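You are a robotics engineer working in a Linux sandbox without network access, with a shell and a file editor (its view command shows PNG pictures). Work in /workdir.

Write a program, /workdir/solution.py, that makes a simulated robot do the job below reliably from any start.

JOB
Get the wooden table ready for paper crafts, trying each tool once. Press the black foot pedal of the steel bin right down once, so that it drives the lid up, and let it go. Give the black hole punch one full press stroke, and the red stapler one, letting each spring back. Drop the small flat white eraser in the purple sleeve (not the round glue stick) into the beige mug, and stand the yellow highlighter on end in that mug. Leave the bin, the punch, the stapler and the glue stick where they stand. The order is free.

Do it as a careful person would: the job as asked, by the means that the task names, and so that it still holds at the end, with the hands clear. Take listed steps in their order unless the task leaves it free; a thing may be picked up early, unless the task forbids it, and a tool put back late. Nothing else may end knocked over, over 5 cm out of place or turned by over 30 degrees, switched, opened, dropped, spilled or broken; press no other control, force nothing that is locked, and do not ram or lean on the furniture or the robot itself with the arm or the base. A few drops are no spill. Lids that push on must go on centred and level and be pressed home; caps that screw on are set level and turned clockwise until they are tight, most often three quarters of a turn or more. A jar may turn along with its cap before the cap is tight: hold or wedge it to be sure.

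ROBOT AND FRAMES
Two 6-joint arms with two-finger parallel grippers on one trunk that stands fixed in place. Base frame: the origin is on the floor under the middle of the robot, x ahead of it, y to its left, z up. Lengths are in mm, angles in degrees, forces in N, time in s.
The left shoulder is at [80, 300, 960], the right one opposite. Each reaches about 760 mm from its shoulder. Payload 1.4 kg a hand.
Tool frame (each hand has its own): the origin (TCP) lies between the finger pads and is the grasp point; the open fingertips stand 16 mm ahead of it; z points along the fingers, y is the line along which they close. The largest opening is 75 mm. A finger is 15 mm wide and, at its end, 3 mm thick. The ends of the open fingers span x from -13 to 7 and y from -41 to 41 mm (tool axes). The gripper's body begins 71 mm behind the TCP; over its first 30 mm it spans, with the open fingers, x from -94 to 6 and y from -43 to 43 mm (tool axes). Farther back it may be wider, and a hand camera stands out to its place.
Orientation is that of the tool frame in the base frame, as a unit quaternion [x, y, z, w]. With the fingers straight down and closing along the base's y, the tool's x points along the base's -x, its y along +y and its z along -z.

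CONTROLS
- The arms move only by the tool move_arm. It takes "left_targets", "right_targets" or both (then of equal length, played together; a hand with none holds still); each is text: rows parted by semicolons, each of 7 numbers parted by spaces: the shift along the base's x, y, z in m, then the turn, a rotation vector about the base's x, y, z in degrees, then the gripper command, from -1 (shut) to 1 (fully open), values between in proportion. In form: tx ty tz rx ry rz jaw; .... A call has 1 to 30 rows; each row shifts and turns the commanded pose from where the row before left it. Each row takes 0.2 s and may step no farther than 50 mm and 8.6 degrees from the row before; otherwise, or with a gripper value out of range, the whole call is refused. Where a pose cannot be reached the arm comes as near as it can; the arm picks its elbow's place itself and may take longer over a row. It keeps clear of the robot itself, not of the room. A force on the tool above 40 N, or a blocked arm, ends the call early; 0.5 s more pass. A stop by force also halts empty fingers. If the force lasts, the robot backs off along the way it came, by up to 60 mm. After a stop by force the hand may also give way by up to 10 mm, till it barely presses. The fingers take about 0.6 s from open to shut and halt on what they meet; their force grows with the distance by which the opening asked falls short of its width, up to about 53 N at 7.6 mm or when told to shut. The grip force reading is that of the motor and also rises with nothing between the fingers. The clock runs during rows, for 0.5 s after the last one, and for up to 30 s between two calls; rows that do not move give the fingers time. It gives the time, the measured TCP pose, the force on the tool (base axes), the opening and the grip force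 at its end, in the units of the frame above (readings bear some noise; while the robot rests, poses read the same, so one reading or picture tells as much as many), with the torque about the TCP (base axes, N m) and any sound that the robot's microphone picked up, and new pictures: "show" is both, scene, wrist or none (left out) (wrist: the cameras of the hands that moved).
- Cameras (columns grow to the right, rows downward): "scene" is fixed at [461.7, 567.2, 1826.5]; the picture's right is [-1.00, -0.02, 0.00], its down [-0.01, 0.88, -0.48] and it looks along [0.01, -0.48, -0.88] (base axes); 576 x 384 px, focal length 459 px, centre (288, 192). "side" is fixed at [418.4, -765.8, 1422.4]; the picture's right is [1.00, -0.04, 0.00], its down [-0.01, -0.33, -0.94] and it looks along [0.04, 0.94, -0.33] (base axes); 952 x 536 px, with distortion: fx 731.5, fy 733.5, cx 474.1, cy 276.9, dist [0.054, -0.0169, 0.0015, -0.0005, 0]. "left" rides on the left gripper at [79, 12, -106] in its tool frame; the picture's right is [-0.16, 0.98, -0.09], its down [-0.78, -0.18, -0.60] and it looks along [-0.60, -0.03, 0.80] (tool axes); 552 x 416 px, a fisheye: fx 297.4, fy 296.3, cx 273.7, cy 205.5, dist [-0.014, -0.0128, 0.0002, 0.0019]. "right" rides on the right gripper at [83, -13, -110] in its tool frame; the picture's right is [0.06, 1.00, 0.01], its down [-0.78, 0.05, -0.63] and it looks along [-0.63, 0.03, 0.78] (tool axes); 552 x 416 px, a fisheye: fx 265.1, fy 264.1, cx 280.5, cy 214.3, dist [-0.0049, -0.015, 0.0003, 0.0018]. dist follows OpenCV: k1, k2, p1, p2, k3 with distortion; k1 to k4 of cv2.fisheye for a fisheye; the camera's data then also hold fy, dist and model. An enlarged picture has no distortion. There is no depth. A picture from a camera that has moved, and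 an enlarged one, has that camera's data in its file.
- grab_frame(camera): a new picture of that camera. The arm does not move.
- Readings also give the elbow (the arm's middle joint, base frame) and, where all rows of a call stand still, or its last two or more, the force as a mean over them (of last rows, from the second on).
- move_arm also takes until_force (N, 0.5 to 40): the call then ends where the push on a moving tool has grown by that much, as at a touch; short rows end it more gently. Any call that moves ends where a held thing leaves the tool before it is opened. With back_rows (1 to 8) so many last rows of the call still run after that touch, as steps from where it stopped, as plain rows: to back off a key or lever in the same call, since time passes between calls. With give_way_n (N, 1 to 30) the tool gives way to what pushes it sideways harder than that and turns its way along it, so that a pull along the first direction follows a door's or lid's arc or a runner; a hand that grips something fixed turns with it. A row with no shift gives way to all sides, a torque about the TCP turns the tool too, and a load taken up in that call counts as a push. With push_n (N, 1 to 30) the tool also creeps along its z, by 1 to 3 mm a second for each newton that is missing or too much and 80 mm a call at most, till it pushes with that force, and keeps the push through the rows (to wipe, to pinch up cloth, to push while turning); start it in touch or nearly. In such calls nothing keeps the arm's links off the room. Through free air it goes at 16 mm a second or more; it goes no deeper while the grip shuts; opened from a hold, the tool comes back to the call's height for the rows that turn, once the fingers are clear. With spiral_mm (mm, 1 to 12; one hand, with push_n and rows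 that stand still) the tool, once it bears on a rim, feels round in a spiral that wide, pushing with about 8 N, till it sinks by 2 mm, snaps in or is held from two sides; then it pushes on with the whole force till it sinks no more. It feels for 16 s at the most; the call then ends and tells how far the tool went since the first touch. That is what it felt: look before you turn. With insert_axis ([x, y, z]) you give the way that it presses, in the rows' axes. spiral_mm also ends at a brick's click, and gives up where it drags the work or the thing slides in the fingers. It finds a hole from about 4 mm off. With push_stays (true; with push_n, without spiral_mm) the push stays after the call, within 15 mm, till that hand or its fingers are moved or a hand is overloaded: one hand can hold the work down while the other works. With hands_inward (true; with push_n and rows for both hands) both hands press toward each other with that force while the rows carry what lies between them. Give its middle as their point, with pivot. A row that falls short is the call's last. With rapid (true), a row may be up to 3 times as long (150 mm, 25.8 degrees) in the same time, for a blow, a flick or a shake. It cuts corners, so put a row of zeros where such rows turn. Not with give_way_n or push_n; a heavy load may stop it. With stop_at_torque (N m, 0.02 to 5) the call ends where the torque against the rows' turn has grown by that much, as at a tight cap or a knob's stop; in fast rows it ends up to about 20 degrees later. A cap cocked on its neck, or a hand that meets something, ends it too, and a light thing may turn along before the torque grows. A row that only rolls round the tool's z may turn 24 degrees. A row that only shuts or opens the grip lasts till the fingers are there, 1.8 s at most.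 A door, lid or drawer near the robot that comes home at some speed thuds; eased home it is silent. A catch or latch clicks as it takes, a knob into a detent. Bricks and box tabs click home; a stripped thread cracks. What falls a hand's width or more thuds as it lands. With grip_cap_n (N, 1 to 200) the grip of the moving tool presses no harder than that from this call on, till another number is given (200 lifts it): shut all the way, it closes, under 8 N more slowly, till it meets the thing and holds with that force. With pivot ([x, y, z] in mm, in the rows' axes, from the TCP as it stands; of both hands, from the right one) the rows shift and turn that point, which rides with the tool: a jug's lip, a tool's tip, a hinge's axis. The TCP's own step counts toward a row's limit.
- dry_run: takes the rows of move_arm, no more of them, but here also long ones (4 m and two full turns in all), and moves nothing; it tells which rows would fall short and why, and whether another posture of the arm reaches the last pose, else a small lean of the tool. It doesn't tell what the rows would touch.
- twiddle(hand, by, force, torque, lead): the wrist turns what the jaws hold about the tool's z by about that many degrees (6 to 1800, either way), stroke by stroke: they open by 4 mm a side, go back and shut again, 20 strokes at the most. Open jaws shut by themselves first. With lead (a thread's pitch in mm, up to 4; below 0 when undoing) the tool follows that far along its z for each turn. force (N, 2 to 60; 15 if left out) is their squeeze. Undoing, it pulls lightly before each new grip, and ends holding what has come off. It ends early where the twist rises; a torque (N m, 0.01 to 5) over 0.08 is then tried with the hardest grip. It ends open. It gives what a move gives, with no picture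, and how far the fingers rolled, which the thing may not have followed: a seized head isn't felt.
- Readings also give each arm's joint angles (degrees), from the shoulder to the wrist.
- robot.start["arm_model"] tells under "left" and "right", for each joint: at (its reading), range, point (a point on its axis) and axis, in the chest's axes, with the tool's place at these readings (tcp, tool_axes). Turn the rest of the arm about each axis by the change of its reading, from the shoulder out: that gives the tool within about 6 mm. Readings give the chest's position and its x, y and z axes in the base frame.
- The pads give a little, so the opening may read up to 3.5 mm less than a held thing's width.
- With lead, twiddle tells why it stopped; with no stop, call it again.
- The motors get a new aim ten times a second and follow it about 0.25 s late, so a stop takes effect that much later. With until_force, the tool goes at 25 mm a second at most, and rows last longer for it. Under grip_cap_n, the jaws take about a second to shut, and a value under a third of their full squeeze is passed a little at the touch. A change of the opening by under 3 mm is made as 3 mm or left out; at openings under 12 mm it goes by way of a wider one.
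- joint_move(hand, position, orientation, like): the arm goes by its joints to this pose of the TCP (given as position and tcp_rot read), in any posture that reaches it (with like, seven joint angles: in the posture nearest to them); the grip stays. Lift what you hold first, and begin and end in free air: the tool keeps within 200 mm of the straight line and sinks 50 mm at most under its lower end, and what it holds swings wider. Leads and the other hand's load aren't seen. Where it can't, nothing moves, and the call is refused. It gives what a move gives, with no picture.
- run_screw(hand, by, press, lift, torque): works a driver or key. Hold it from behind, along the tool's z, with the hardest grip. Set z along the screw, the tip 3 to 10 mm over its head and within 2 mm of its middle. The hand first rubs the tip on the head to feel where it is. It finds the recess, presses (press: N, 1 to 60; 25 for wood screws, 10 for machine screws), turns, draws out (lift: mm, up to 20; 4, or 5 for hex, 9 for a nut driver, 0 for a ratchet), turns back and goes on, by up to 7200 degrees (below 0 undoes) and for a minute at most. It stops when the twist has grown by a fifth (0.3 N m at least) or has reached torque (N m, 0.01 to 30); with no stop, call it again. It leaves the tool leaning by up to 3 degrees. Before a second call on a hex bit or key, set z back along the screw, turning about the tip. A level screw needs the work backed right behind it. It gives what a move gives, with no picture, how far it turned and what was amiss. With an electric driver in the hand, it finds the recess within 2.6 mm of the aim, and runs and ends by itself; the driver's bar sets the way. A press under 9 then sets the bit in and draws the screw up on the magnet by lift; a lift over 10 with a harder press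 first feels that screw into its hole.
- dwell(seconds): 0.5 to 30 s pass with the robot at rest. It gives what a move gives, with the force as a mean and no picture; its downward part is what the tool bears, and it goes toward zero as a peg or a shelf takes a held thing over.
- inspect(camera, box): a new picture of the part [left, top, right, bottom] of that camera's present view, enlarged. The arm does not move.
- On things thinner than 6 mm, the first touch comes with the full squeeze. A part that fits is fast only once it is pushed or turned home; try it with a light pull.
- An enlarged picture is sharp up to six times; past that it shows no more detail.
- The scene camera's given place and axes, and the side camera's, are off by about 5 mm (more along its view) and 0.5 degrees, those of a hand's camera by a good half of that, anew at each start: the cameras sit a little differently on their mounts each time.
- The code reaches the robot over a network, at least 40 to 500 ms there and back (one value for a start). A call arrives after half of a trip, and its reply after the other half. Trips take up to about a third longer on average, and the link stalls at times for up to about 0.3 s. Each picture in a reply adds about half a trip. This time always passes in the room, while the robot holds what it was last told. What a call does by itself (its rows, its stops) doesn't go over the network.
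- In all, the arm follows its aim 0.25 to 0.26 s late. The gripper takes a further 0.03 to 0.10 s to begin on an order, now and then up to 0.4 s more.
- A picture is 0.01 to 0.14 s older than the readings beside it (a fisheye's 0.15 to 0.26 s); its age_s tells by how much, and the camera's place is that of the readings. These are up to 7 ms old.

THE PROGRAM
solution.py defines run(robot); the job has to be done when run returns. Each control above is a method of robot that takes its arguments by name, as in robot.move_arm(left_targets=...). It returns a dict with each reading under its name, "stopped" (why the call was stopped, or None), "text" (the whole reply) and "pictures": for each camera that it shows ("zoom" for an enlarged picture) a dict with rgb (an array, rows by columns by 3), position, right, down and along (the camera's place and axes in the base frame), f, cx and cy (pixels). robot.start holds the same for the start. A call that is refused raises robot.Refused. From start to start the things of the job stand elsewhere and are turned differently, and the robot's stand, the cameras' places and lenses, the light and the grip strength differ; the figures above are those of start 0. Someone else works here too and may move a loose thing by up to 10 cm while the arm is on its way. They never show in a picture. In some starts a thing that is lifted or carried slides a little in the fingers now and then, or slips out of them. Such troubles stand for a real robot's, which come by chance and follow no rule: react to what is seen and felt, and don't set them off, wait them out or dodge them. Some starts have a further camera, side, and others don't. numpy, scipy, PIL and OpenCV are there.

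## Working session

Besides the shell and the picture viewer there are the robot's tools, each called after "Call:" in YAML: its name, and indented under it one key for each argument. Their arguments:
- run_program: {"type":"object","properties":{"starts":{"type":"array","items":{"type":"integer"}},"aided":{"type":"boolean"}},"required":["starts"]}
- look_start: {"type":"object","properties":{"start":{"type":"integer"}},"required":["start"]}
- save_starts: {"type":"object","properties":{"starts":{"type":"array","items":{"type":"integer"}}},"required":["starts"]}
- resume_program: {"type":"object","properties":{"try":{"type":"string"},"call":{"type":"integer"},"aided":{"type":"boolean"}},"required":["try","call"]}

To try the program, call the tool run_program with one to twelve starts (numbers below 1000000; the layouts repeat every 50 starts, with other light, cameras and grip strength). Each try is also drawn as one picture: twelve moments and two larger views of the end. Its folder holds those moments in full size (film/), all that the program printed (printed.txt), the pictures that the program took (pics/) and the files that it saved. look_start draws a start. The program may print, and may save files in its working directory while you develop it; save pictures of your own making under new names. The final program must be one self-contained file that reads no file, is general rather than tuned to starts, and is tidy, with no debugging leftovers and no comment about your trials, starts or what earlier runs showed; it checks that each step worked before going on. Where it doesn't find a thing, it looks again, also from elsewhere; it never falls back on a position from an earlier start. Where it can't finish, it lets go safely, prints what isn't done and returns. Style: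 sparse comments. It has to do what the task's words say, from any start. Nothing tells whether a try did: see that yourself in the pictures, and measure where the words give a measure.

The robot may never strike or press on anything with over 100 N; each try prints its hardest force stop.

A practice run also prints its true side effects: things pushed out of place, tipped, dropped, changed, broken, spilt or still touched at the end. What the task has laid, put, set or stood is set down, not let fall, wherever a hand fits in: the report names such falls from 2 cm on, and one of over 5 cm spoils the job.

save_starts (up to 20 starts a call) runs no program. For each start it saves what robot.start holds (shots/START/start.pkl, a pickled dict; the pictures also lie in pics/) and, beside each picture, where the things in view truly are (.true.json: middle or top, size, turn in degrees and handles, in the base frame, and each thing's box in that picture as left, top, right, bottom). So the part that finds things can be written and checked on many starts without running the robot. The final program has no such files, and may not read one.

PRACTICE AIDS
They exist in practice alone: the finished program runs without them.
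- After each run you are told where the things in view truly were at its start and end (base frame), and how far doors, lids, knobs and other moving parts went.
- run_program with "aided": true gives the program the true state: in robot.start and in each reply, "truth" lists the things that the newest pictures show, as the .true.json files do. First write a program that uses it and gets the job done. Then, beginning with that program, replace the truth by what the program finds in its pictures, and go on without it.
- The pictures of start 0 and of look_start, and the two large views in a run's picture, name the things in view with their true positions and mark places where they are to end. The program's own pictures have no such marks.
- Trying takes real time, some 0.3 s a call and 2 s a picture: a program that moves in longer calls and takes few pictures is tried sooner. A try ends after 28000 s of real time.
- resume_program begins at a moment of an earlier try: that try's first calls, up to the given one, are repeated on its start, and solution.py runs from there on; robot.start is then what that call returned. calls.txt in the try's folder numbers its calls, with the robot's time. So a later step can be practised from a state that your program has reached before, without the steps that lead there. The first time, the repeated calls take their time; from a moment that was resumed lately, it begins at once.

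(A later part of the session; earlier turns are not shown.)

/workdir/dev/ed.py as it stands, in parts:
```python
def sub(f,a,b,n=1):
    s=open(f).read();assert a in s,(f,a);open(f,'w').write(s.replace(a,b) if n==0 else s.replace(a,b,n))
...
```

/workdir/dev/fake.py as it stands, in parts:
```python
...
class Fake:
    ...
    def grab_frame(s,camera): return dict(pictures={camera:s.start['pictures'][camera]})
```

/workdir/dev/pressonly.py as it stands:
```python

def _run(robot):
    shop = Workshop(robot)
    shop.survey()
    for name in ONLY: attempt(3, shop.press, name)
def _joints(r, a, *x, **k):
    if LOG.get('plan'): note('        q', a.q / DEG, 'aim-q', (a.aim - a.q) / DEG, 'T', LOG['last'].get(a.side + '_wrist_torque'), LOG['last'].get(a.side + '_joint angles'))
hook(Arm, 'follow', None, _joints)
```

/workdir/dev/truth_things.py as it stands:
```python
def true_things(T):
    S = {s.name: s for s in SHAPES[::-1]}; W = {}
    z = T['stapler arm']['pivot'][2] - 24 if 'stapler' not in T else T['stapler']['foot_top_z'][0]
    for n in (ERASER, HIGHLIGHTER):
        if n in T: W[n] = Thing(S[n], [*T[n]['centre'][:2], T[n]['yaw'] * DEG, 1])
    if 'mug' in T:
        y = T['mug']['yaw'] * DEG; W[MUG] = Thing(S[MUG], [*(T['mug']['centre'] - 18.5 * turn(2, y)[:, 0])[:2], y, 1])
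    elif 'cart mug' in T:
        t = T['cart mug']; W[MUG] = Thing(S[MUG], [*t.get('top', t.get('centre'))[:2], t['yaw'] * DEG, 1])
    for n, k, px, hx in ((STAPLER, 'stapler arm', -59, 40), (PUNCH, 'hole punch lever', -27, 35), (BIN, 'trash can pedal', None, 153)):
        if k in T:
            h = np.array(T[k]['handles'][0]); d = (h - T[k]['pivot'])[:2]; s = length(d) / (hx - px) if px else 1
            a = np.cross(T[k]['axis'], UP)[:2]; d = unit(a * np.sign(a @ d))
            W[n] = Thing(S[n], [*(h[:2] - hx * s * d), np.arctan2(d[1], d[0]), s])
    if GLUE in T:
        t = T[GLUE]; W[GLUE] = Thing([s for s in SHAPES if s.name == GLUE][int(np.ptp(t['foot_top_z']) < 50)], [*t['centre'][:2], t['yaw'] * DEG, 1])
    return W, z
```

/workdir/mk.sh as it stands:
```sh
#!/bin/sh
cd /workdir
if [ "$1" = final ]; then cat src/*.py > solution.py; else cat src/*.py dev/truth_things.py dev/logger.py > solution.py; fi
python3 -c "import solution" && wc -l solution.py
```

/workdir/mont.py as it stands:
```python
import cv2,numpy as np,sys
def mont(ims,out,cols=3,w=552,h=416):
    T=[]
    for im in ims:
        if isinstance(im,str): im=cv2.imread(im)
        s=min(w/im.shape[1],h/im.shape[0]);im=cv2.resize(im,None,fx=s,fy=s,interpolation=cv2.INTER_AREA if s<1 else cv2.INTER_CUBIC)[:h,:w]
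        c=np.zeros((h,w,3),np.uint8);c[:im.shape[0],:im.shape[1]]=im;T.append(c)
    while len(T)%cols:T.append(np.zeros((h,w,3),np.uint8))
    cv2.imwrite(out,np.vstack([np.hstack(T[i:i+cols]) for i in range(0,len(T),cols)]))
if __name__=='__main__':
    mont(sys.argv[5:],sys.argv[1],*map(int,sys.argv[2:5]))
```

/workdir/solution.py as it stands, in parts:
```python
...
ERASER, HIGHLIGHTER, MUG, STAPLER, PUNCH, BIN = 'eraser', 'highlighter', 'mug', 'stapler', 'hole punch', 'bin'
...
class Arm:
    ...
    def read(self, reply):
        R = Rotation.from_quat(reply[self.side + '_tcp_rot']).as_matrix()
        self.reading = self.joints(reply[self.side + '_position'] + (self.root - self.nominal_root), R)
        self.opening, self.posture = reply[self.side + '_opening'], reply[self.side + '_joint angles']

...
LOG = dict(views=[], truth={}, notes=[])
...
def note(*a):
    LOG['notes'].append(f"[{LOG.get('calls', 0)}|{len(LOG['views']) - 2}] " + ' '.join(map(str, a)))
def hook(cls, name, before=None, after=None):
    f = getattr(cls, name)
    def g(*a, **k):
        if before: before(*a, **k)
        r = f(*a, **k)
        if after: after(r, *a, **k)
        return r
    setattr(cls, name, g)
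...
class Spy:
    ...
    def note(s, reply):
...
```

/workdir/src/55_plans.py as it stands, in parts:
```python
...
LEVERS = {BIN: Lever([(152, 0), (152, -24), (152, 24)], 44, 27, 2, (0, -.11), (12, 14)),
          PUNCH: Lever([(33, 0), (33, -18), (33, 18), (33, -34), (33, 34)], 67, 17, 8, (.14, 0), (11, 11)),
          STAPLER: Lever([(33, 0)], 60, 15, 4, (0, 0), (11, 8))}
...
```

Call:
run_program:
  starts: [430,480,530,161,176,236]
  aided: true

```text
start 430: the program ran to its end; ended at 137 s after 81 calls; force stops 0; side effects: none; picture: runs/055_start430/film.png
truly, at the start (base frame, mm): trash can pedal middle [704.0, -402.0, 944.0], turned to -0.0 degrees (shut 0.0, open 6.0); hole punch lever middle [759.0, 15.0, 960.0], turned to -0.0 degrees (shut 0.0, open 16.0); stapler arm middle [609.0, -68.0, 949.0], turned to -0.0 degrees (shut 0.0, open 9.0); eraser middle [545.0, 50.0, 911.0], turned 116.0 degrees; cart mug top [716.0, 183.0, 910.0], turned 54.0 degrees; highlighter middle [529.0, 308.0, 914.0], turned -29.0 degrees; stapler middle [610.0, -67.0, 922.0], turned -127.0 degrees; mug middle [726.0, 198.0, 955.0], turned 54.0 degrees; trash can middle [813.0, -299.0, 1078.0], turned -47.0 degrees
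truly, at the end (base frame, mm): trash can pedal middle [704.0, -402.0, 944.0], turned to -0.0 degrees (shut 0.0, open 6.0); hole punch lever middle [760.0, 15.0, 960.0], turned to -0.0 degrees (shut 0.0, open 16.0); stapler arm middle [609.0, -69.0, 949.0], turned to -0.0 degrees (shut 0.0, open 9.0); eraser middle [545.0, 50.0, 911.0], turned 116.0 degrees; highlighter middle [529.0, 308.0, 914.0], turned -29.0 degrees; stapler middle [610.0, -67.0, 922.0], turned -127.0 degrees; hole punch middle [764.0, 24.0, 923.0], turned -29.0 degrees; mug middle [726.0, 198.0, 955.0], turned 54.0 degrees; trash can middle [813.0, -299.0, 1078.0], turned -47.0 degrees; glue stick middle [849.0, 201.0, 955.0], turned 170.0 degrees; trash can lid middle [812.0, -300.0, 1268.0], turned to -0.0 degrees (shut 0.0, open 94.0); stack of napkins middle [1020.0, 103.0, 1000.0], turned 92.0 degrees; napkin holder middle [1020.0, 103.0, 980.0], turned 92.0 degrees
truly, parts that move: trash can pedal turns from 0 (shut) to 6 (open) degrees: -0 at the start, -0 to 6.5 on the way, -0 at the end; hole punch lever turns from 0 (shut) to 16 (open) degrees: -0 at the start, -0 to 16 on the way, -0 at the end; stapler arm turns from 0 (shut) to 9 (open) degrees: -0 at the start, -0 to 9 on the way, -0 at the end; trash can lid turns from 0 (shut) to 94 (open) degrees: -0 at the start, -0 to 30.2 on the way, -0 at the end

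start 480: the program ran to its end; ended at 142 s after 86 calls; force stops 0; side effects: none; picture: runs/055_start480/film.png
truly, at the start (base frame, mm): trash can pedal middle [704.0, -402.0, 944.0], turned to -0.0 degrees (shut 0.0, open 6.0); hole punch lever middle [759.0, 15.0, 960.0], turned to -0.0 degrees (shut 0.0, open 16.0); stapler arm middle [609.0, -68.0, 949.0], turned to -0.0 degrees (shut 0.0, open 9.0); eraser middle [545.0, 50.0, 911.0], turned 116.0 degrees; cart mug top [716.0, 183.0, 910.0], turned 54.0 degrees; highlighter middle [529.0, 308.0, 914.0], turned -29.0 degrees; stapler middle [610.0, -67.0, 922.0], turned -127.0 degrees; mug middle [726.0, 198.0, 955.0], turned 54.0 degrees; trash can middle [813.0, -299.0, 1078.0], turned -47.0 degrees
truly, at the end (base frame, mm): trash can pedal middle [704.0, -402.0, 944.0], turned to -0.0 degrees (shut 0.0, open 6.0); hole punch lever middle [760.0, 15.0, 960.0], turned to -0.0 degrees (shut 0.0, open 16.0); stapler arm middle [609.0, -68.0, 949.0], turned to -0.0 degrees (shut 0.0, open 9.0); eraser middle [545.0, 50.0, 911.0], turned 116.0 degrees; highlighter middle [529.0, 308.0, 914.0], turned -29.0 degrees; stapler middle [610.0, -67.0, 922.0], turned -127.0 degrees; hole punch middle [764.0, 24.0, 923.0], turned -29.0 degrees; mug middle [726.0, 198.0, 955.0], turned 54.0 degrees; trash can middle [813.0, -299.0, 1078.0], turned -47.0 degrees; glue stick middle [849.0, 201.0, 955.0], turned 170.0 degrees; trash can lid middle [812.0, -300.0, 1268.0], turned to -0.0 degrees (shut 0.0, open 94.0); stack of napkins middle [1020.0, 103.0, 1000.0], turned 92.0 degrees; napkin holder middle [1020.0, 103.0, 980.0], turned 92.0 degrees
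truly, parts that move: trash can pedal turns from 0 (shut) to 6 (open) degrees: -0 at the start, -0 to 6.5 on the way, -0 at the end; hole punch lever turns from 0 (shut) to 16 (open) degrees: -0 at the start, -0 to 16 on the way, -0 at the end; stapler arm turns from 0 (shut) to 9 (open) degrees: -0 at the start, -0 to 9 on the way, -0 at the end; trash can lid turns from 0 (shut) to 94 (open) degrees: -0 at the start, -0 to 35.5 on the way, -0 at the end

start 530: the program ran to its end; ended at 166 s after 96 calls; force stops 0; side effects: none; picture: runs/055_start530/film.png
truly, at the start (base frame, mm): trash can pedal middle [704.0, -402.0, 944.0], turned to -0.0 degrees (shut 0.0, open 6.0); hole punch lever middle [759.0, 15.0, 960.0], turned to -0.0 degrees (shut 0.0, open 16.0); stapler arm middle [609.0, -68.0, 949.0], turned to -0.0 degrees (shut 0.0, open 9.0); eraser middle [545.0, 50.0, 911.0], turned 116.0 degrees; cart mug top [716.0, 183.0, 910.0], turned 54.0 degrees; highlighter middle [529.0, 308.0, 914.0], turned -29.0 degrees; stapler middle [610.0, -67.0, 922.0], turned -127.0 degrees; mug middle [726.0, 198.0, 955.0], turned 54.0 degrees; trash can middle [813.0, -299.0, 1078.0], turned -47.0 degrees
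truly, at the end (base frame, mm): trash can pedal middle [704.0, -402.0, 944.0], turned to -0.0 degrees (shut 0.0, open 6.0); hole punch lever middle [765.0, 10.0, 960.0], turned to -0.0 degrees (shut 0.0, open 16.0); stapler arm middle [609.0, -68.0, 949.0], turned to -0.0 degrees (shut 0.0, open 9.0); eraser middle [545.0, 50.0, 911.0], turned 116.0 degrees; cart mug top [716.0, 183.0, 910.0], turned 54.0 degrees; highlighter middle [529.0, 308.0, 914.0], turned -29.0 degrees; stapler middle [610.0, -67.0, 922.0], turned -127.0 degrees; hole punch middle [769.0, 19.0, 923.0], turned -25.0 degrees; mug middle [726.0, 198.0, 955.0], turned 54.0 degrees; trash can middle [813.0, -299.0, 1078.0], turned -47.0 degrees; glue stick middle [849.0, 201.0, 955.0], turned 170.0 degrees; trash can lid middle [812.0, -300.0, 1268.0], turned to -0.0 degrees (shut 0.0, open 94.0); stack of napkins middle [1020.0, 103.0, 1000.0], turned 92.0 degrees; napkin holder middle [1020.0, 103.0, 980.0], turned 92.0 degrees
truly, parts that move: trash can pedal turns from 0 (shut) to 6 (open) degrees: -0 at the start, -0 to 6.5 on the way, -0 at the end; hole punch lever turns from 0 (shut) to 16 (open) degrees: -0 at the start, -0 to 16 on the way, -0 at the end; stapler arm turns from 0 (shut) to 9 (open) degrees: -0 at the start, -0 to 9 on the way, -0 at the end; trash can lid turns from 0 (shut) to 94 (open) degrees: -0 at the start, -0 to 21.6 on the way, -0 at the end
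the hole punch went down by only 3 mm

start 161: the program ran to its end; ended at 150 s after 87 calls; force stops 0; side effects: none; picture: runs/055_start161/film.png
truly, at the start (base frame, mm): trash can pedal middle [663.0, 21.0, 938.0], turned to -0.0 degrees (shut 0.0, open 6.0); hole punch lever middle [695.0, 108.0, 955.0], turned to -0.0 degrees (shut 0.0, open 16.0); stapler arm middle [546.0, 48.0, 937.0], turned to -0.0 degrees (shut 0.0, open 9.0); eraser middle [488.0, 182.0, 904.0], turned -55.0 degrees; cart mug top [593.0, 256.0, 904.0], turned 38.0 degrees; highlighter middle [562.0, 407.0, 907.0], turned -122.0 degrees; mug middle [608.0, 267.0, 949.0], turned 38.0 degrees; stapler middle [545.0, 50.0, 913.0], turned -71.0 degrees; trash can middle [752.0, -100.0, 1071.0], turned -144.0 degrees; hole punch middle [700.0, 116.0, 917.0], turned -31.0 degrees
truly, at the end (base frame, mm): trash can pedal middle [663.0, 21.0, 938.0], turned to -0.0 degrees (shut 0.0, open 6.0); hole punch lever middle [695.0, 108.0, 955.0], turned to -0.0 degrees (shut 0.0, open 16.0); stapler arm middle [546.0, 48.0, 937.0], turned to -0.0 degrees (shut 0.0, open 9.0); eraser middle [488.0, 182.0, 904.0], turned -55.0 degrees; cart mug top [593.0, 256.0, 904.0], turned 38.0 degrees; highlighter middle [562.0, 407.0, 907.0], turned -122.0 degrees; stapler middle [545.0, 50.0, 913.0], turned -71.0 degrees; mug middle [608.0, 267.0, 949.0], turned 38.0 degrees; hole punch middle [700.0, 116.0, 917.0], turned -31.0 degrees; trash can middle [752.0, -100.0, 1071.0], turned -144.0 degrees; glue stick middle [809.0, 311.0, 945.0], turned -167.0 degrees; stack of napkins middle [892.0, 161.0, 994.0], turned 84.0 degrees; trash can lid middle [751.0, -100.0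, 1262.0], turned to -0.0 degrees (shut 0.0, open 94.0); napkin holder middle [892.0, 161.0, 974.0], turned 84.0 degrees
truly, parts that move: trash can pedal turns from 0 (shut) to 6 (open) degrees: -0 at the start, -0 to 6.5 on the way, -0 at the end; hole punch lever turns from 0 (shut) to 16 (open) degrees: -0 at the start, -0 to 16 on the way, -0 at the end; stapler arm turns from 0 (shut) to 9 (open) degrees: -0 at the start, -0 to 9 on the way, -0 at the end; trash can lid turns from 0 (shut) to 94 (open) degrees: -0 at the start, -0 to 35.8 on the way, -0 at the end

start 176: the program ran to its end; ended at 137 s after 78 calls; force stops 0; side effects: none; picture: runs/055_start176/film.png
truly, at the start (base frame, mm): trash can pedal middle [684.0, -456.0, 945.0], turned to -0.0 degrees (shut 0.0, open 6.0); hole punch lever middle [807.0, -114.0, 962.0], turned to -0.0 degrees (shut 0.0, open 16.0); stapler arm middle [651.0, -179.0, 947.0], turned to -0.0 degrees (shut 0.0, open 9.0); eraser middle [593.0, -82.0, 912.0], turned -177.0 degrees; cart mug top [716.0, 20.0, 911.0], turned -10.0 degrees; highlighter middle [698.0, 244.0, 915.0], turned -43.0 degrees; mug middle [734.0, 17.0, 956.0], turned -10.0 degrees
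truly, at the end (base frame, mm): trash can pedal middle [684.0, -456.0, 945.0], turned to -0.0 degrees (shut 0.0, open 6.0); hole punch lever middle [807.0, -114.0, 962.0], turned to -0.0 degrees (shut 0.0, open 16.0); stapler arm middle [651.0, -180.0, 947.0], turned to -0.0 degrees (shut 0.0, open 9.0); eraser middle [593.0, -82.0, 912.0], turned -177.0 degrees; highlighter middle [698.0, 244.0, 915.0], turned -43.0 degrees; stapler middle [652.0, -178.0, 922.0], turned -105.0 degrees; mug middle [734.0, 17.0, 956.0], turned -10.0 degrees; hole punch middle [814.0, -120.0, 924.0], turned -130.0 degrees; trash can middle [778.0, -339.0, 1079.0], turned -39.0 degrees; trash can lid middle [778.0, -340.0, 1269.0], turned to -0.0 degrees (shut 0.0, open 94.0); glue stick middle [936.0, 38.0, 952.0], turned -175.0 degrees; stack of napkins middle [1048.0, -169.0, 1001.0], turned 35.0 degrees; napkin holder middle [1048.0, -169.0, 981.0], turned 35.0 degrees
truly, parts that move: trash can pedal turns from 0 (shut) to 6 (open) degrees: -0 at the start, -0 to 6.5 on the way, -0 at the end; hole punch lever turns from 0 (shut) to 16 (open) degrees: -0 at the start, -0 to 16 on the way, -0 at the end; stapler arm turns from 0 (shut) to 9 (open) degrees: -0 at the start, -0 to 9 on the way, -0 at the end; trash can lid turns from 0 (shut) to 94 (open) degrees: -0 at the start, -0 to 32 on the way, -0 at the end

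start 236: the program ran to its end; ended at 146 s after 91 calls; force stops 0; side effects: none; picture: runs/055_start236/film.png
truly, at the start (base frame, mm): trash can pedal middle [571.0, -283.0, 943.0], turned to -0.0 degrees (shut 0.0, open 6.0); hole punch lever middle [772.0, 26.0, 960.0], turned to -0.0 degrees (shut 0.0, open 16.0); stapler arm middle [629.0, -42.0, 944.0], turned to -0.0 degrees (shut 0.0, open 9.0); eraser middle [549.0, 67.0, 910.0], turned 86.0 degrees; cart mug top [695.0, 164.0, 909.0], turned -133.0 degrees; highlighter middle [586.0, 254.0, 913.0], turned 111.0 degrees; mug middle [683.0, 150.0, 954.0], turned -133.0 degrees; stapler middle [630.0, -41.0, 920.0], turned -149.0 degrees; trash can middle [721.0, -275.0, 1077.0], turned -87.0 degrees
truly, at the end (base frame, mm): trash can pedal middle [571.0, -283.0, 943.0], turned to -0.0 degrees (shut 0.0, open 6.0); hole punch lever middle [772.0, 26.0, 960.0], turned to -0.0 degrees (shut 0.0, open 16.0); stapler arm middle [629.0, -42.0, 944.0], turned to -0.0 degrees (shut 0.0, open 9.0); eraser middle [549.0, 67.0, 910.0], turned 86.0 degrees; cart mug top [695.0, 164.0, 909.0], turned -133.0 degrees; highlighter middle [586.0, 254.0, 913.0], turned 111.0 degrees; stapler middle [630.0, -41.0, 920.0], turned -149.0 degrees; hole punch middle [782.0, 30.0, 923.0], turned -65.0 degrees; mug middle [683.0, 150.0, 954.0], turned -133.0 degrees; trash can middle [721.0, -275.0, 1077.0], turned -87.0 degrees; trash can lid middle [720.0, -275.0, 1268.0], turned to -0.0 degrees (shut 0.0, open 94.0); stack of napkins middle [1028.0, -29.0, 999.0], turned 9.0 degrees; napkin holder middle [1028.0, -29.0, 979.0], turned 9.0 degrees; glue stick middle [932.0, 237.0, 916.0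], turned -169.0 degrees
truly, parts that move: trash can pedal turns from 0 (shut) to 6 (open) degrees: -0 at the start, -0 to 6.5 on the way, -0 at the end; hole punch lever turns from 0 (shut) to 16 (open) degrees: -0 at the start, -0 to 16 on the way, -0 at the end; stapler arm turns from 0 (shut) to 9 (open) degrees: -0 at the start, -0 to 9 on the way, -0 at the end; trash can lid turns from 0 (shut) to 94 (open) degrees: -0 at the start, -0 to 22.6 on the way, -0 at the end
```

```bash
cd /workdir && awk '/plan hole/,/depths hole/' runs/055_start530/notes.txt | grep -v "        q " | cut -c1-150; python3 dev/drift.py 55 | head -12
```

```text
[46|12] plan hole punch left cost 111 tilt 65 bank -36 None True  [-23.4  58.8  41.4  14.8   9.6 -44.8]
[47|12]    at [ 2.5  0.1 21.4] rot 1 lag 1 aimz -7 open 0.0 [9.4, -4.4, 2.4] -0.0  F=[] 
[48|12]    at [2.2 2.  4.4] rot 1 lag 1 aimz -4 open 0.0 [4.7, -3.2, 1.2] -0.0  F=[] 
[49|12]    at [2.3 1.9 4. ] rot 2 lag 2 aimz -3 open 0.0 [8.2, -5.6, 2.3] -0.0  F=[] 
[50|12]    at [2.6 0.7 3.6] rot 2 lag 2 aimz -3 open 0.0 [10.4, -5.9, 1.9] -0.0  F=[] 
[51|12]    at [2.1 0.1 3.3] rot 2 lag 2 aimz -3 open 0.0 [7.7, -4.7, 1.9] -0.0  F=[] 
[53|13]    at [2.  0.6 2.7] rot 3 lag 3 aimz -8 open 0.0 [6.3, -4.6, 2.8] -0.0  F=[] 
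[54|13]    at [ 9.8 -5.  -4.5] rot 3 lag 6 aimz -39 open 0.0 [-0.6, 0.1, 2.7] -0.0  F=[3.5] 
[55|13]    at [  6.4 -18.3 -54.8] rot 9 lag 4 aimz -25 open 0.0 [5.6, -3.0, 4.9] -0.0  F=[6.] 
[55|13] depths hole punch SLID [3.3]
[60|15] plan hole punch left cost 113 tilt 65 bank -36 None True  [-23.   58.9  41.8  14.3   9.8 -44.9]
[61|15]    at [ 2.6 -2.6 19.8] rot 1 lag 1 aimz -6 open 0.0 [-8.8, 4.0, -1.5] -0.0  F=[] 
[62|15]    at [ 0.3  0.3 11.6] rot 1 lag 1 aimz -9 open 0.0 [-3.3, 1.7, 1.2] -0.0  F=[] 
[64|16]    at [-1.3  3.6  1.4] rot 2 lag 2 aimz -14 open 0.0 [2.3, -1.5, 2.4] -0.0  F=[] 
[65|16]    at [ 0.9  1.3 -2.4] rot 1 lag 8 aimz -43 open 0.0 [0.9, 0.1, 1.4] 1.7  F=[3.5] 
[66|16]    at [ 1.6 -0.6 -5.9] rot 0 lag 13 aimz -74 open 0.0 [8.1, -3.9, 5.8] 3.9  F=[6.] 
[67|16]    at [  3.2  -2.5 -13. ] rot 1 lag 18 aimz -100 open 0.0 [2.6, 0.4, 10.2] 8.7  F=[8.5] 
[68|16]    at [  5.1  -4.4 -18.1] rot 1 lag 23 aimz -129 open 0.0 [4.1, 0.3, 11.0] 11.7  F=[11.] 
[69|16]    at [  6.1  -4.6 -22.2] rot 1 lag 28 aimz -155 open 0.0 [-1.4, 1.6, 14.3] 14.1  F=[13.5] 
[70|16] ODD heard: thud
[70|16]    at [  6.6  -5.6 -27.9] rot 1 lag 33 aimz -178 open 0.0 [0.7, 0.3, 15.4] 16.0  F=[16.] 
[71|16]    at [  7.1  -6.1 -29.3] rot 0 lag 36 aimz -189 open 0.0 [-1.5, 2.0, 17.1] 16.0  F=[16.9 22.2] 
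[71|16] depths hole punch  [ 0.2  1.1  5.8  8.1  9.6 12.7 12.9]
bin 6
 tilt bank first_along last_along across x y lag F hx hy open
[40.8 12.8 -0.9 -6.   1.5  2.9 -2.5 33.5 27.6 -0.7  0.5  0. ]
[ 6.8 30.3  1.3  4.2  2.   4.   5.4  4.3  0.9  0.1  0.4  0. ]
055_start161 [ 50.1 -33.   -3.3 -14.2  -2.5  11.6   8.6  36.   27.3  -0.9  -0.4   0. ] False
055_start176 [45.9 18.  -0.4 -8.6  3.7  3.  -8.9 35.  29.  -0.7  0.7  0. ] False
055_start480 [39.9 40.  -1.7 -5.3  2.5  1.2 -5.7 36.  26.5 -0.6  0.8  0. ] False
055_start236 [ 28.1 -24.   -1.   -3.    2.    0.7  -3.5  24.   28.5  -0.7   0.7   0. ] False
055_start530 [40.1 40.   1.  -2.4  2.2 -0.3 -3.3 34.  27.1 -0.6  0.8  0. ] False
055_start430 [41.  36.   0.  -2.6  1.   1.5 -2.4 36.  27.2 -0.8  0.6  0. ] False
0 30 1 [-1. -3.  2.] [0. 0. 0.]
30 45 3 [-0.2 -3.4  1.9] [1.1 1.3 0.6]
```

```bash
cd /workdir && sed -n 40,86p src/20_shapes.py; grep -l "SLID" runs/0[3-5]*/notes.txt | while read f; do echo $f $(grep SLID $f | cut -c1-90); done; grep -h "depths hole" runs/0[45]*/notes.txt | awk '{print $NF}' | tr -d ']' | sort -n | tr '\n' ' '
```

```text
Size = namedtuple('Size', 'length width height')

ERASER, HIGHLIGHTER, MUG, STAPLER, PUNCH, BIN = 'eraser', 'highlighter', 'mug', 'stapler', 'hole punch', 'bin'
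GLUE, NAPKINS = 'glue stick', 'napkin holder'
MUG_RIM, MUG_FLOOR = 100, 5
SIZES = {ERASER: Size(62, 22, 12), HIGHLIGHTER: Size(122, 17, 17)}
SHAPES = [
    Shape(STAPLER, [Spot('red', 0, 46, 50)],
          Part('red', mirrored((67, 9, 44.5), (67, 9, 55.5), (60, 17, 47), (58, 16, 55), (50, 8, 60.5), (10, 18, 52),
                               (10, 10, 59), (-30, 10, 52.5), (-66, 17, 28), (-68, 17, 37), (-71, 8, 41),
                               (-71, 10, 25))),
          Part('dark', slab(-74.5, 73.5, 18, 1, 7, 10)), Part('dark', slab(-68, -40, 11.5, 9, 25)), size_error=.04),
    Shape(HIGHLIGHTER, [Spot('yellow', 4, 9, 42, slim=True)],
          Part('yellow', rod(-52, 60, 8.5, 8.5)), Part('pale', rod(-61, -52, 7.9, 8.5))),
    Shape(ERASER, [Spot('purple', -11, 7, 20)],
          Part('purple', slab(-28, 7, 11, 0, 11.8)), Part('cream', slab(7, 30.5, 10.6, 0, 11.3)),
          Part(None, slab(-32, -28, 12.5, -1.5, 13))),
    Shape(ERASER, [Spot('purple', -11, 7, 20)],
          Part('purple', slab(-28, 7, 5.9, 0, 22)), Part('cream', slab(7, 30.5, 5.6, .4, 21.6)),
          Part(None, slab(-32, -28, 7.4, -1.5, 23))),
    Shape(MUG, [Spot('pale', 0, MUG_RIM, 40)],
          Part('pale', drum(49.5, MUG_RIM, MUG_RIM + 1), wall=5), Part('cream', drum(50, 3, MUG_RIM), wall=5),
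          Part('cream', slab(75.5, 86, 4.5, 30, 78)), Part('cream', slab(50, 77, 4.5, 78, 85)),
          Part('cream', slab(50, 77, 4.5, 24, 30))),
    Shape(BIN, [Spot('dark', 0, 12, 9, 124), Spot('dark', 152, 42, 28)],
          Part('dark', slab(126, 174, 46, 35, 44, 12)), Part('dark', drum(124.5, 0, 24)),
          Part(None, drum(122, 24, 375)), Part(None, slab(110, 146, 35, 345, 370)), faintest=.44),
    Shape(PUNCH, [Spot('dark', 0, 32, 55)],
          Part('dark', mirrored((44, 48, 62.5), (43, 48.5, 69), (21.5, 51, 62.5), (-5, 50.5, 53), (-32, 48.5, 36.5),
                                (-30.5, 49, 35))),
          Part('dark', slab(-49, 48.5, 53, 1, 15, 8)), Part('dark', slab(-40.5, -10, 47.5, 15, 35)), size_error=.04),
    Shape(GLUE, [Spot('purple', 0, 78, 20)],
          Part('purple', drum(12, 61, 97)), Part('cream', drum(12.5, 0, 58)), size_error=.05),
    Shape(GLUE, [Spot('purple', 30, 12, 20)],
          Part('purple', rod(12, 48, 12, 12.5)), Part('cream', rod(-49, 10, 12.5, 12.5)), size_error=.05),
    Shape(NAPKINS, [Spot('pale', 0, 90, 70)], Part('pale', slab(-80, 80, 27, 0, 178, 9)), size_error=.05),
]
OPEN_FINGER = np.array([(7.2, 37.5, 14.2), (7.2, 38.7, 14.2), (-6.1, 37.5, 14.2),
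                        (7.2, 37.5, -30), (7.2, 50.3, -30), (-37.6, 37.5, -30)])
OPEN_FINGERS = Shape('fingers', [Spot('dark', 0, 0, 0)],
                     Part('dark', OPEN_FINGER), Part('dark', OPEN_FINGER * [1, -1, 1]))


def shape_of(name):
    return next(shape for shape in SHAPES if shape.name == name)


runs/043_start430/notes.txt [37|9] depths bin SLID [-3. -2.6 -3.9 -4.2 -4.5 -1.4 19.8 25.4] [76|15] depths stapler SLID [-2. -1.9 1.4 4.7 7.3]
runs/055_start530/notes.txt [55|13] depths hole punch SLID [3.3]
      [3.3 9.8 10.6 11.2 11.5 11.7 11.9 12.4 12.6 12.7 12.8 12.9 13.2 13.3 13.4 13.4 13.7 13.7 13.9 14.1 14.3 14.3 14.8 17.7 17.7 
```

```bash
cd /workdir && python3 - <<'E'
exec(open('/workdir/dev/ed.py').read())
f='src/55_plans.py'
sub(f,"[(33, 0), (33, -18), (33, 18), (33, -34), (33, 34)], 67, 17, 8","[(31, 0), (31, -18), (31, 18), (31, -34), (31, 34)], 66.5, 17, 8")
E
./mk.sh; cat dev/pressonly.py >> solution.py; cat >> solution.py <<'E'
ONLY = [BIN, PUNCH]
def _lid(r, a, s):
    if s == 1:
        a.robot.grab_frame(camera='scene'); note('LID', LOG['truth'].get('trash can lid', {}).get('now'), LOG['truth'].get('trash can pedal', {}).get('now'))
hook(Arm, 'rest', None, _lid)
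E
```

```text
1618 solution.py
```

Call:
run_program:
  starts: [530,536]
  aided: true

```text
start 530: the program ran to its end; ended at 111 s after 61 calls; force stops 0; side effects: none; picture: runs/056_start530/film.png
truly, at the start (base frame, mm): trash can pedal middle [704.0, -402.0, 944.0], turned to -0.0 degrees (shut 0.0, open 6.0); hole punch lever middle [759.0, 15.0, 960.0], turned to -0.0 degrees (shut 0.0, open 16.0); stapler arm middle [609.0, -68.0, 949.0], turned to -0.0 degrees (shut 0.0, open 9.0); eraser middle [545.0, 50.0, 911.0], turned 116.0 degrees; cart mug top [716.0, 183.0, 910.0], turned 54.0 degrees; highlighter middle [529.0, 308.0, 914.0], turned -29.0 degrees; stapler middle [610.0, -67.0, 922.0], turned -127.0 degrees; mug middle [726.0, 198.0, 955.0], turned 54.0 degrees; trash can middle [813.0, -299.0, 1078.0], turned -47.0 degrees
truly, at the end (base frame, mm): trash can pedal middle [704.0, -402.0, 944.0], turned to -0.0 degrees (shut 0.0, open 6.0); hole punch lever middle [760.0, 16.0, 960.0], turned to -0.0 degrees (shut 0.0, open 16.0); stapler arm middle [609.0, -68.0, 949.0], turned to -0.0 degrees (shut 0.0, open 9.0); eraser middle [545.0, 50.0, 911.0], turned 116.0 degrees; cart mug top [716.0, 183.0, 910.0], turned 54.0 degrees; highlighter middle [529.0, 308.0, 914.0], turned -29.0 degrees; hole punch middle [764.0, 24.0, 923.0], turned -29.0 degrees; stapler middle [610.0, -67.0, 922.0], turned -127.0 degrees; mug middle [726.0, 198.0, 955.0], turned 54.0 degrees; glue stick middle [849.0, 201.0, 955.0], turned 170.0 degrees; trash can middle [813.0, -299.0, 1078.0], turned -47.0 degrees; stack of napkins middle [1020.0, 103.0, 1000.0], turned 92.0 degrees; napkin holder middle [1020.0, 103.0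, 980.0], turned 92.0 degrees; trash can lid middle [812.0, -300.0, 1268.0], turned to -0.0 degrees (shut 0.0, open 94.0)
truly, parts that move: trash can pedal turns from 0 (shut) to 6 (open) degrees: -0 at the start, -0 to 6.5 on the way, -0 at the end; hole punch lever turns from 0 (shut) to 16 (open) degrees: -0 at the start, -0 to 16 on the way, -0 at the end; stapler arm turns from 0 (shut) to 9 (open) degrees: -0 at the start, -0 to -0 on the way, -0 at the end; trash can lid turns from 0 (shut) to 94 (open) degrees: -0 at the start, -0 to 27.8 on the way, -0 at the end

start 536: the program ran to its end; ended at 104 s after 65 calls; force stops 0; side effects: none; picture: runs/056_start536/film.png
truly, at the start (base frame, mm): trash can pedal middle [571.0, -283.0, 943.0], turned to -0.0 degrees (shut 0.0, open 6.0); hole punch lever middle [772.0, 26.0, 960.0], turned to -0.0 degrees (shut 0.0, open 16.0); stapler arm middle [629.0, -42.0, 944.0], turned to -0.0 degrees (shut 0.0, open 9.0); eraser middle [549.0, 67.0, 910.0], turned 86.0 degrees; cart mug top [695.0, 164.0, 909.0], turned -133.0 degrees; highlighter middle [586.0, 254.0, 913.0], turned 111.0 degrees; stapler middle [630.0, -41.0, 920.0], turned -149.0 degrees; mug middle [683.0, 150.0, 954.0], turned -133.0 degrees; trash can middle [721.0, -275.0, 1077.0], turned -87.0 degrees
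truly, at the end (base frame, mm): trash can pedal middle [571.0, -283.0, 943.0], turned to -0.0 degrees (shut 0.0, open 6.0); hole punch lever middle [772.0, 26.0, 960.0], turned to -0.0 degrees (shut 0.0, open 16.0); stapler arm middle [629.0, -42.0, 944.0], turned to -0.0 degrees (shut 0.0, open 9.0); eraser middle [549.0, 67.0, 910.0], turned 86.0 degrees; cart mug top [695.0, 164.0, 909.0], turned -133.0 degrees; highlighter middle [586.0, 254.0, 913.0], turned 111.0 degrees; mug middle [683.0, 150.0, 954.0], turned -133.0 degrees; hole punch middle [782.0, 30.0, 923.0], turned -65.0 degrees; stapler middle [630.0, -41.0, 920.0], turned -149.0 degrees; glue stick middle [932.0, 237.0, 916.0], turned -169.0 degrees; trash can middle [721.0, -275.0, 1077.0], turned -87.0 degrees; stack of napkins middle [1028.0, -29.0, 999.0], turned 9.0 degrees; napkin holder middle [1028.0, -29.0, 979.0], turned 9.0 degrees; trash can lid middle [720.0, -275.0, 1268.0], turned to -0.0 degrees (shut 0.0, open 94.0)
truly, parts that move: trash can pedal turns from 0 (shut) to 6 (open) degrees: -0 at the start, -0 to 6.5 on the way, -0 at the end; hole punch lever turns from 0 (shut) to 16 (open) degrees: -0 at the start, -0 to 16 on the way, -0 at the end; stapler arm turns from 0 (shut) to 9 (open) degrees: -0 at the start, -0 to -0 on the way, -0 at the end; trash can lid turns from 0 (shut) to 94 (open) degrees: -0 at the start, -0 to 17.3 on the way, -0 at the end
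```

```bash
cd /workdir; grep -h "LID\|depths" runs/056_*/notes.txt; ls runs/056_start536/pics | grep scene | grep png
```

```text
[39|10] depths bin  [-1.3 -1.6 -2.4 -2.3 -3.1 -1.8  7.6 25.1]
[41|10] LID 27.8 6.5
[58|13] depths hole punch  [-0.4  2.8  6.9 10.9 13.3 15.  15.3]
[60|13] LID -0.0 -0.0
[42|10] depths bin  [-0.9 -1.  -0.3 -0.4 -0.7  0.6  6.7 26.5 29.7 29.5 34.5]
[44|10] LID 17.3 6.5
[62|14] depths hole punch  [-2.8 -2.2  0.9  4.5  7.6  9.7 13.5]
[64|14] LID -0.0 -0.0
000_scene.png
006_scene.png
032_scene.png
052_scene.png
059_scene.png
063_scene.png
075_scene.png
```

```bash
cd /workdir && ls runs/056_start530/pics | grep scene | grep png; sed -n 36,48p runs/056_start536/calls.txt | cut -c1-140; python3 mont.py view/lid56.png 2 576 384 runs/056_start536/pics/032_scene.png runs/056_start536/pics/052_scene.png
```

```text
000_scene.png
006_scene.png
033_scene.png
050_scene.png
058_scene.png
074_scene.png
36 60.0 s move_arm
37 61.0 s move_arm
38 62.0 s move_arm
39 63.3 s move_arm
40 64.6 s move_arm
41 65.6 s move_arm
42 66.6 s move_arm
43 68.2 s dwell
44 68.3 s grab_frame
45 72.6 s move_arm
46 76.3 s move_arm
47 79.5 s move_arm
48 80.7 s dwell
```

View /workdir/view/lid56.png

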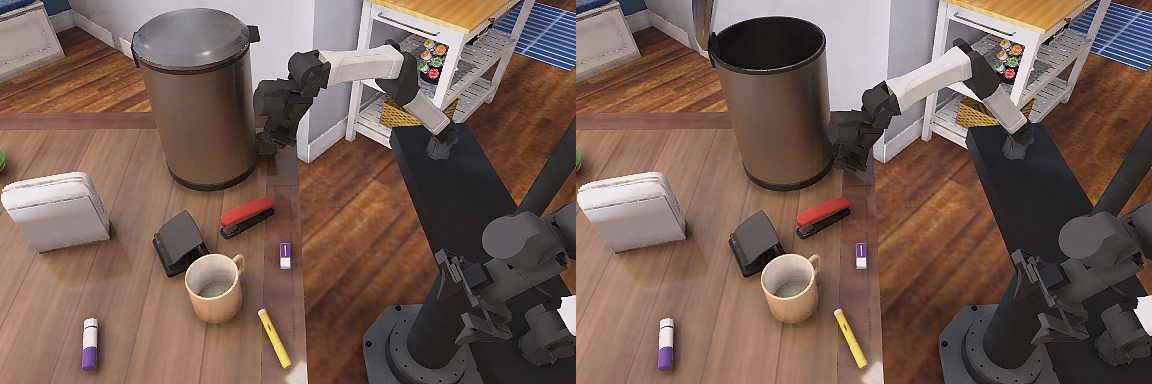

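```bash
cd /workdir && ./mk.sh final && awk 'length>120' solution.py; cp solution.py /tmp/final_v4.py; rm -rf /tmp/src_v4; cp -r src /tmp/src_v4; grep -n "truth\|pickle\|open(" solution.py; cat dev/sum.py | head -30; cat dev/stand.sh
```

```text
1511 solution.py
import sys,re,pickle,numpy as np
for p in sys.argv[1:]:
    N=open(p+'/notes.txt').read().split('\n');o=[];cur=None;mx={}
    for l in N:
        if '] plan ' in l:
            m=re.search(r'plan (.*) (left|right) cost (\d+) tilt (\d+)',l);cur=m[1][:3];o.append(f'{cur}:{m[2][0]}{m[3]}t{m[4]}');rows=[]
        m=re.search(r'at \[(.*?)\].*\] (-?[\d.]+) .*F=\[(.+?)\]',l)
        if m: rows.append((float(m[2]),[float(x) for x in m[3].split()],float(m[1].split()[0])))
        if '] depths' in l:
            t=l.split('[')[-1].strip(' ]').split()[-1]
            if rows:
                full={'bin':6,'hol':15.7,'sta':8.9}[cur];f=[r[1][0] for r in rows if r[0]>=full]
                o[-1]+=f"({max(r[0] for r in rows)}@{f[0] if f else '!!!'} F{rows[-1][1]} x{rows[-1][2]:.0f} tr{t})"
            else: o[-1]+=f'(tr{t})'
        if re.search('TROUBLE|SLID|GONE|LAY|Error|in place.* False|shows.*False',l) or re.search(r'find (?!napk).*False',l): o.append('{'+re.sub(r'\{.*','',l)[:75]+'}')
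        if 'on floor' in l: o.append(re.sub(' +',' ',l.split('on floor')[1].split('eye')[0]))
    T=pickle.load(open(p+'/log.pkl','rb'))['truth']
    if 'highlighter' in T:
        h=np.ptp(T['highlighter']['foot_top_z']);o.append(f'lean{np.degrees(np.arccos(min(1,h/123.2)))+8:.0f}' if h<121.5 else 'upright')
    print(p[5:],*o,'|',open(p+'/printed.txt').read().strip().split('\n')[-1],N[-2].split('|')[0])
for r in "$@"; do echo == $r; grep 'on floor' $r/notes.txt | cut -c1-80; tac $r/notes.txt | sed '/plan mug/q' | tac | sed -E 's/ +/ /g; s/truth highlighter \[[^]]*\] ->/T/; s/\.0,/,/g' | cut -c1-170; done
```

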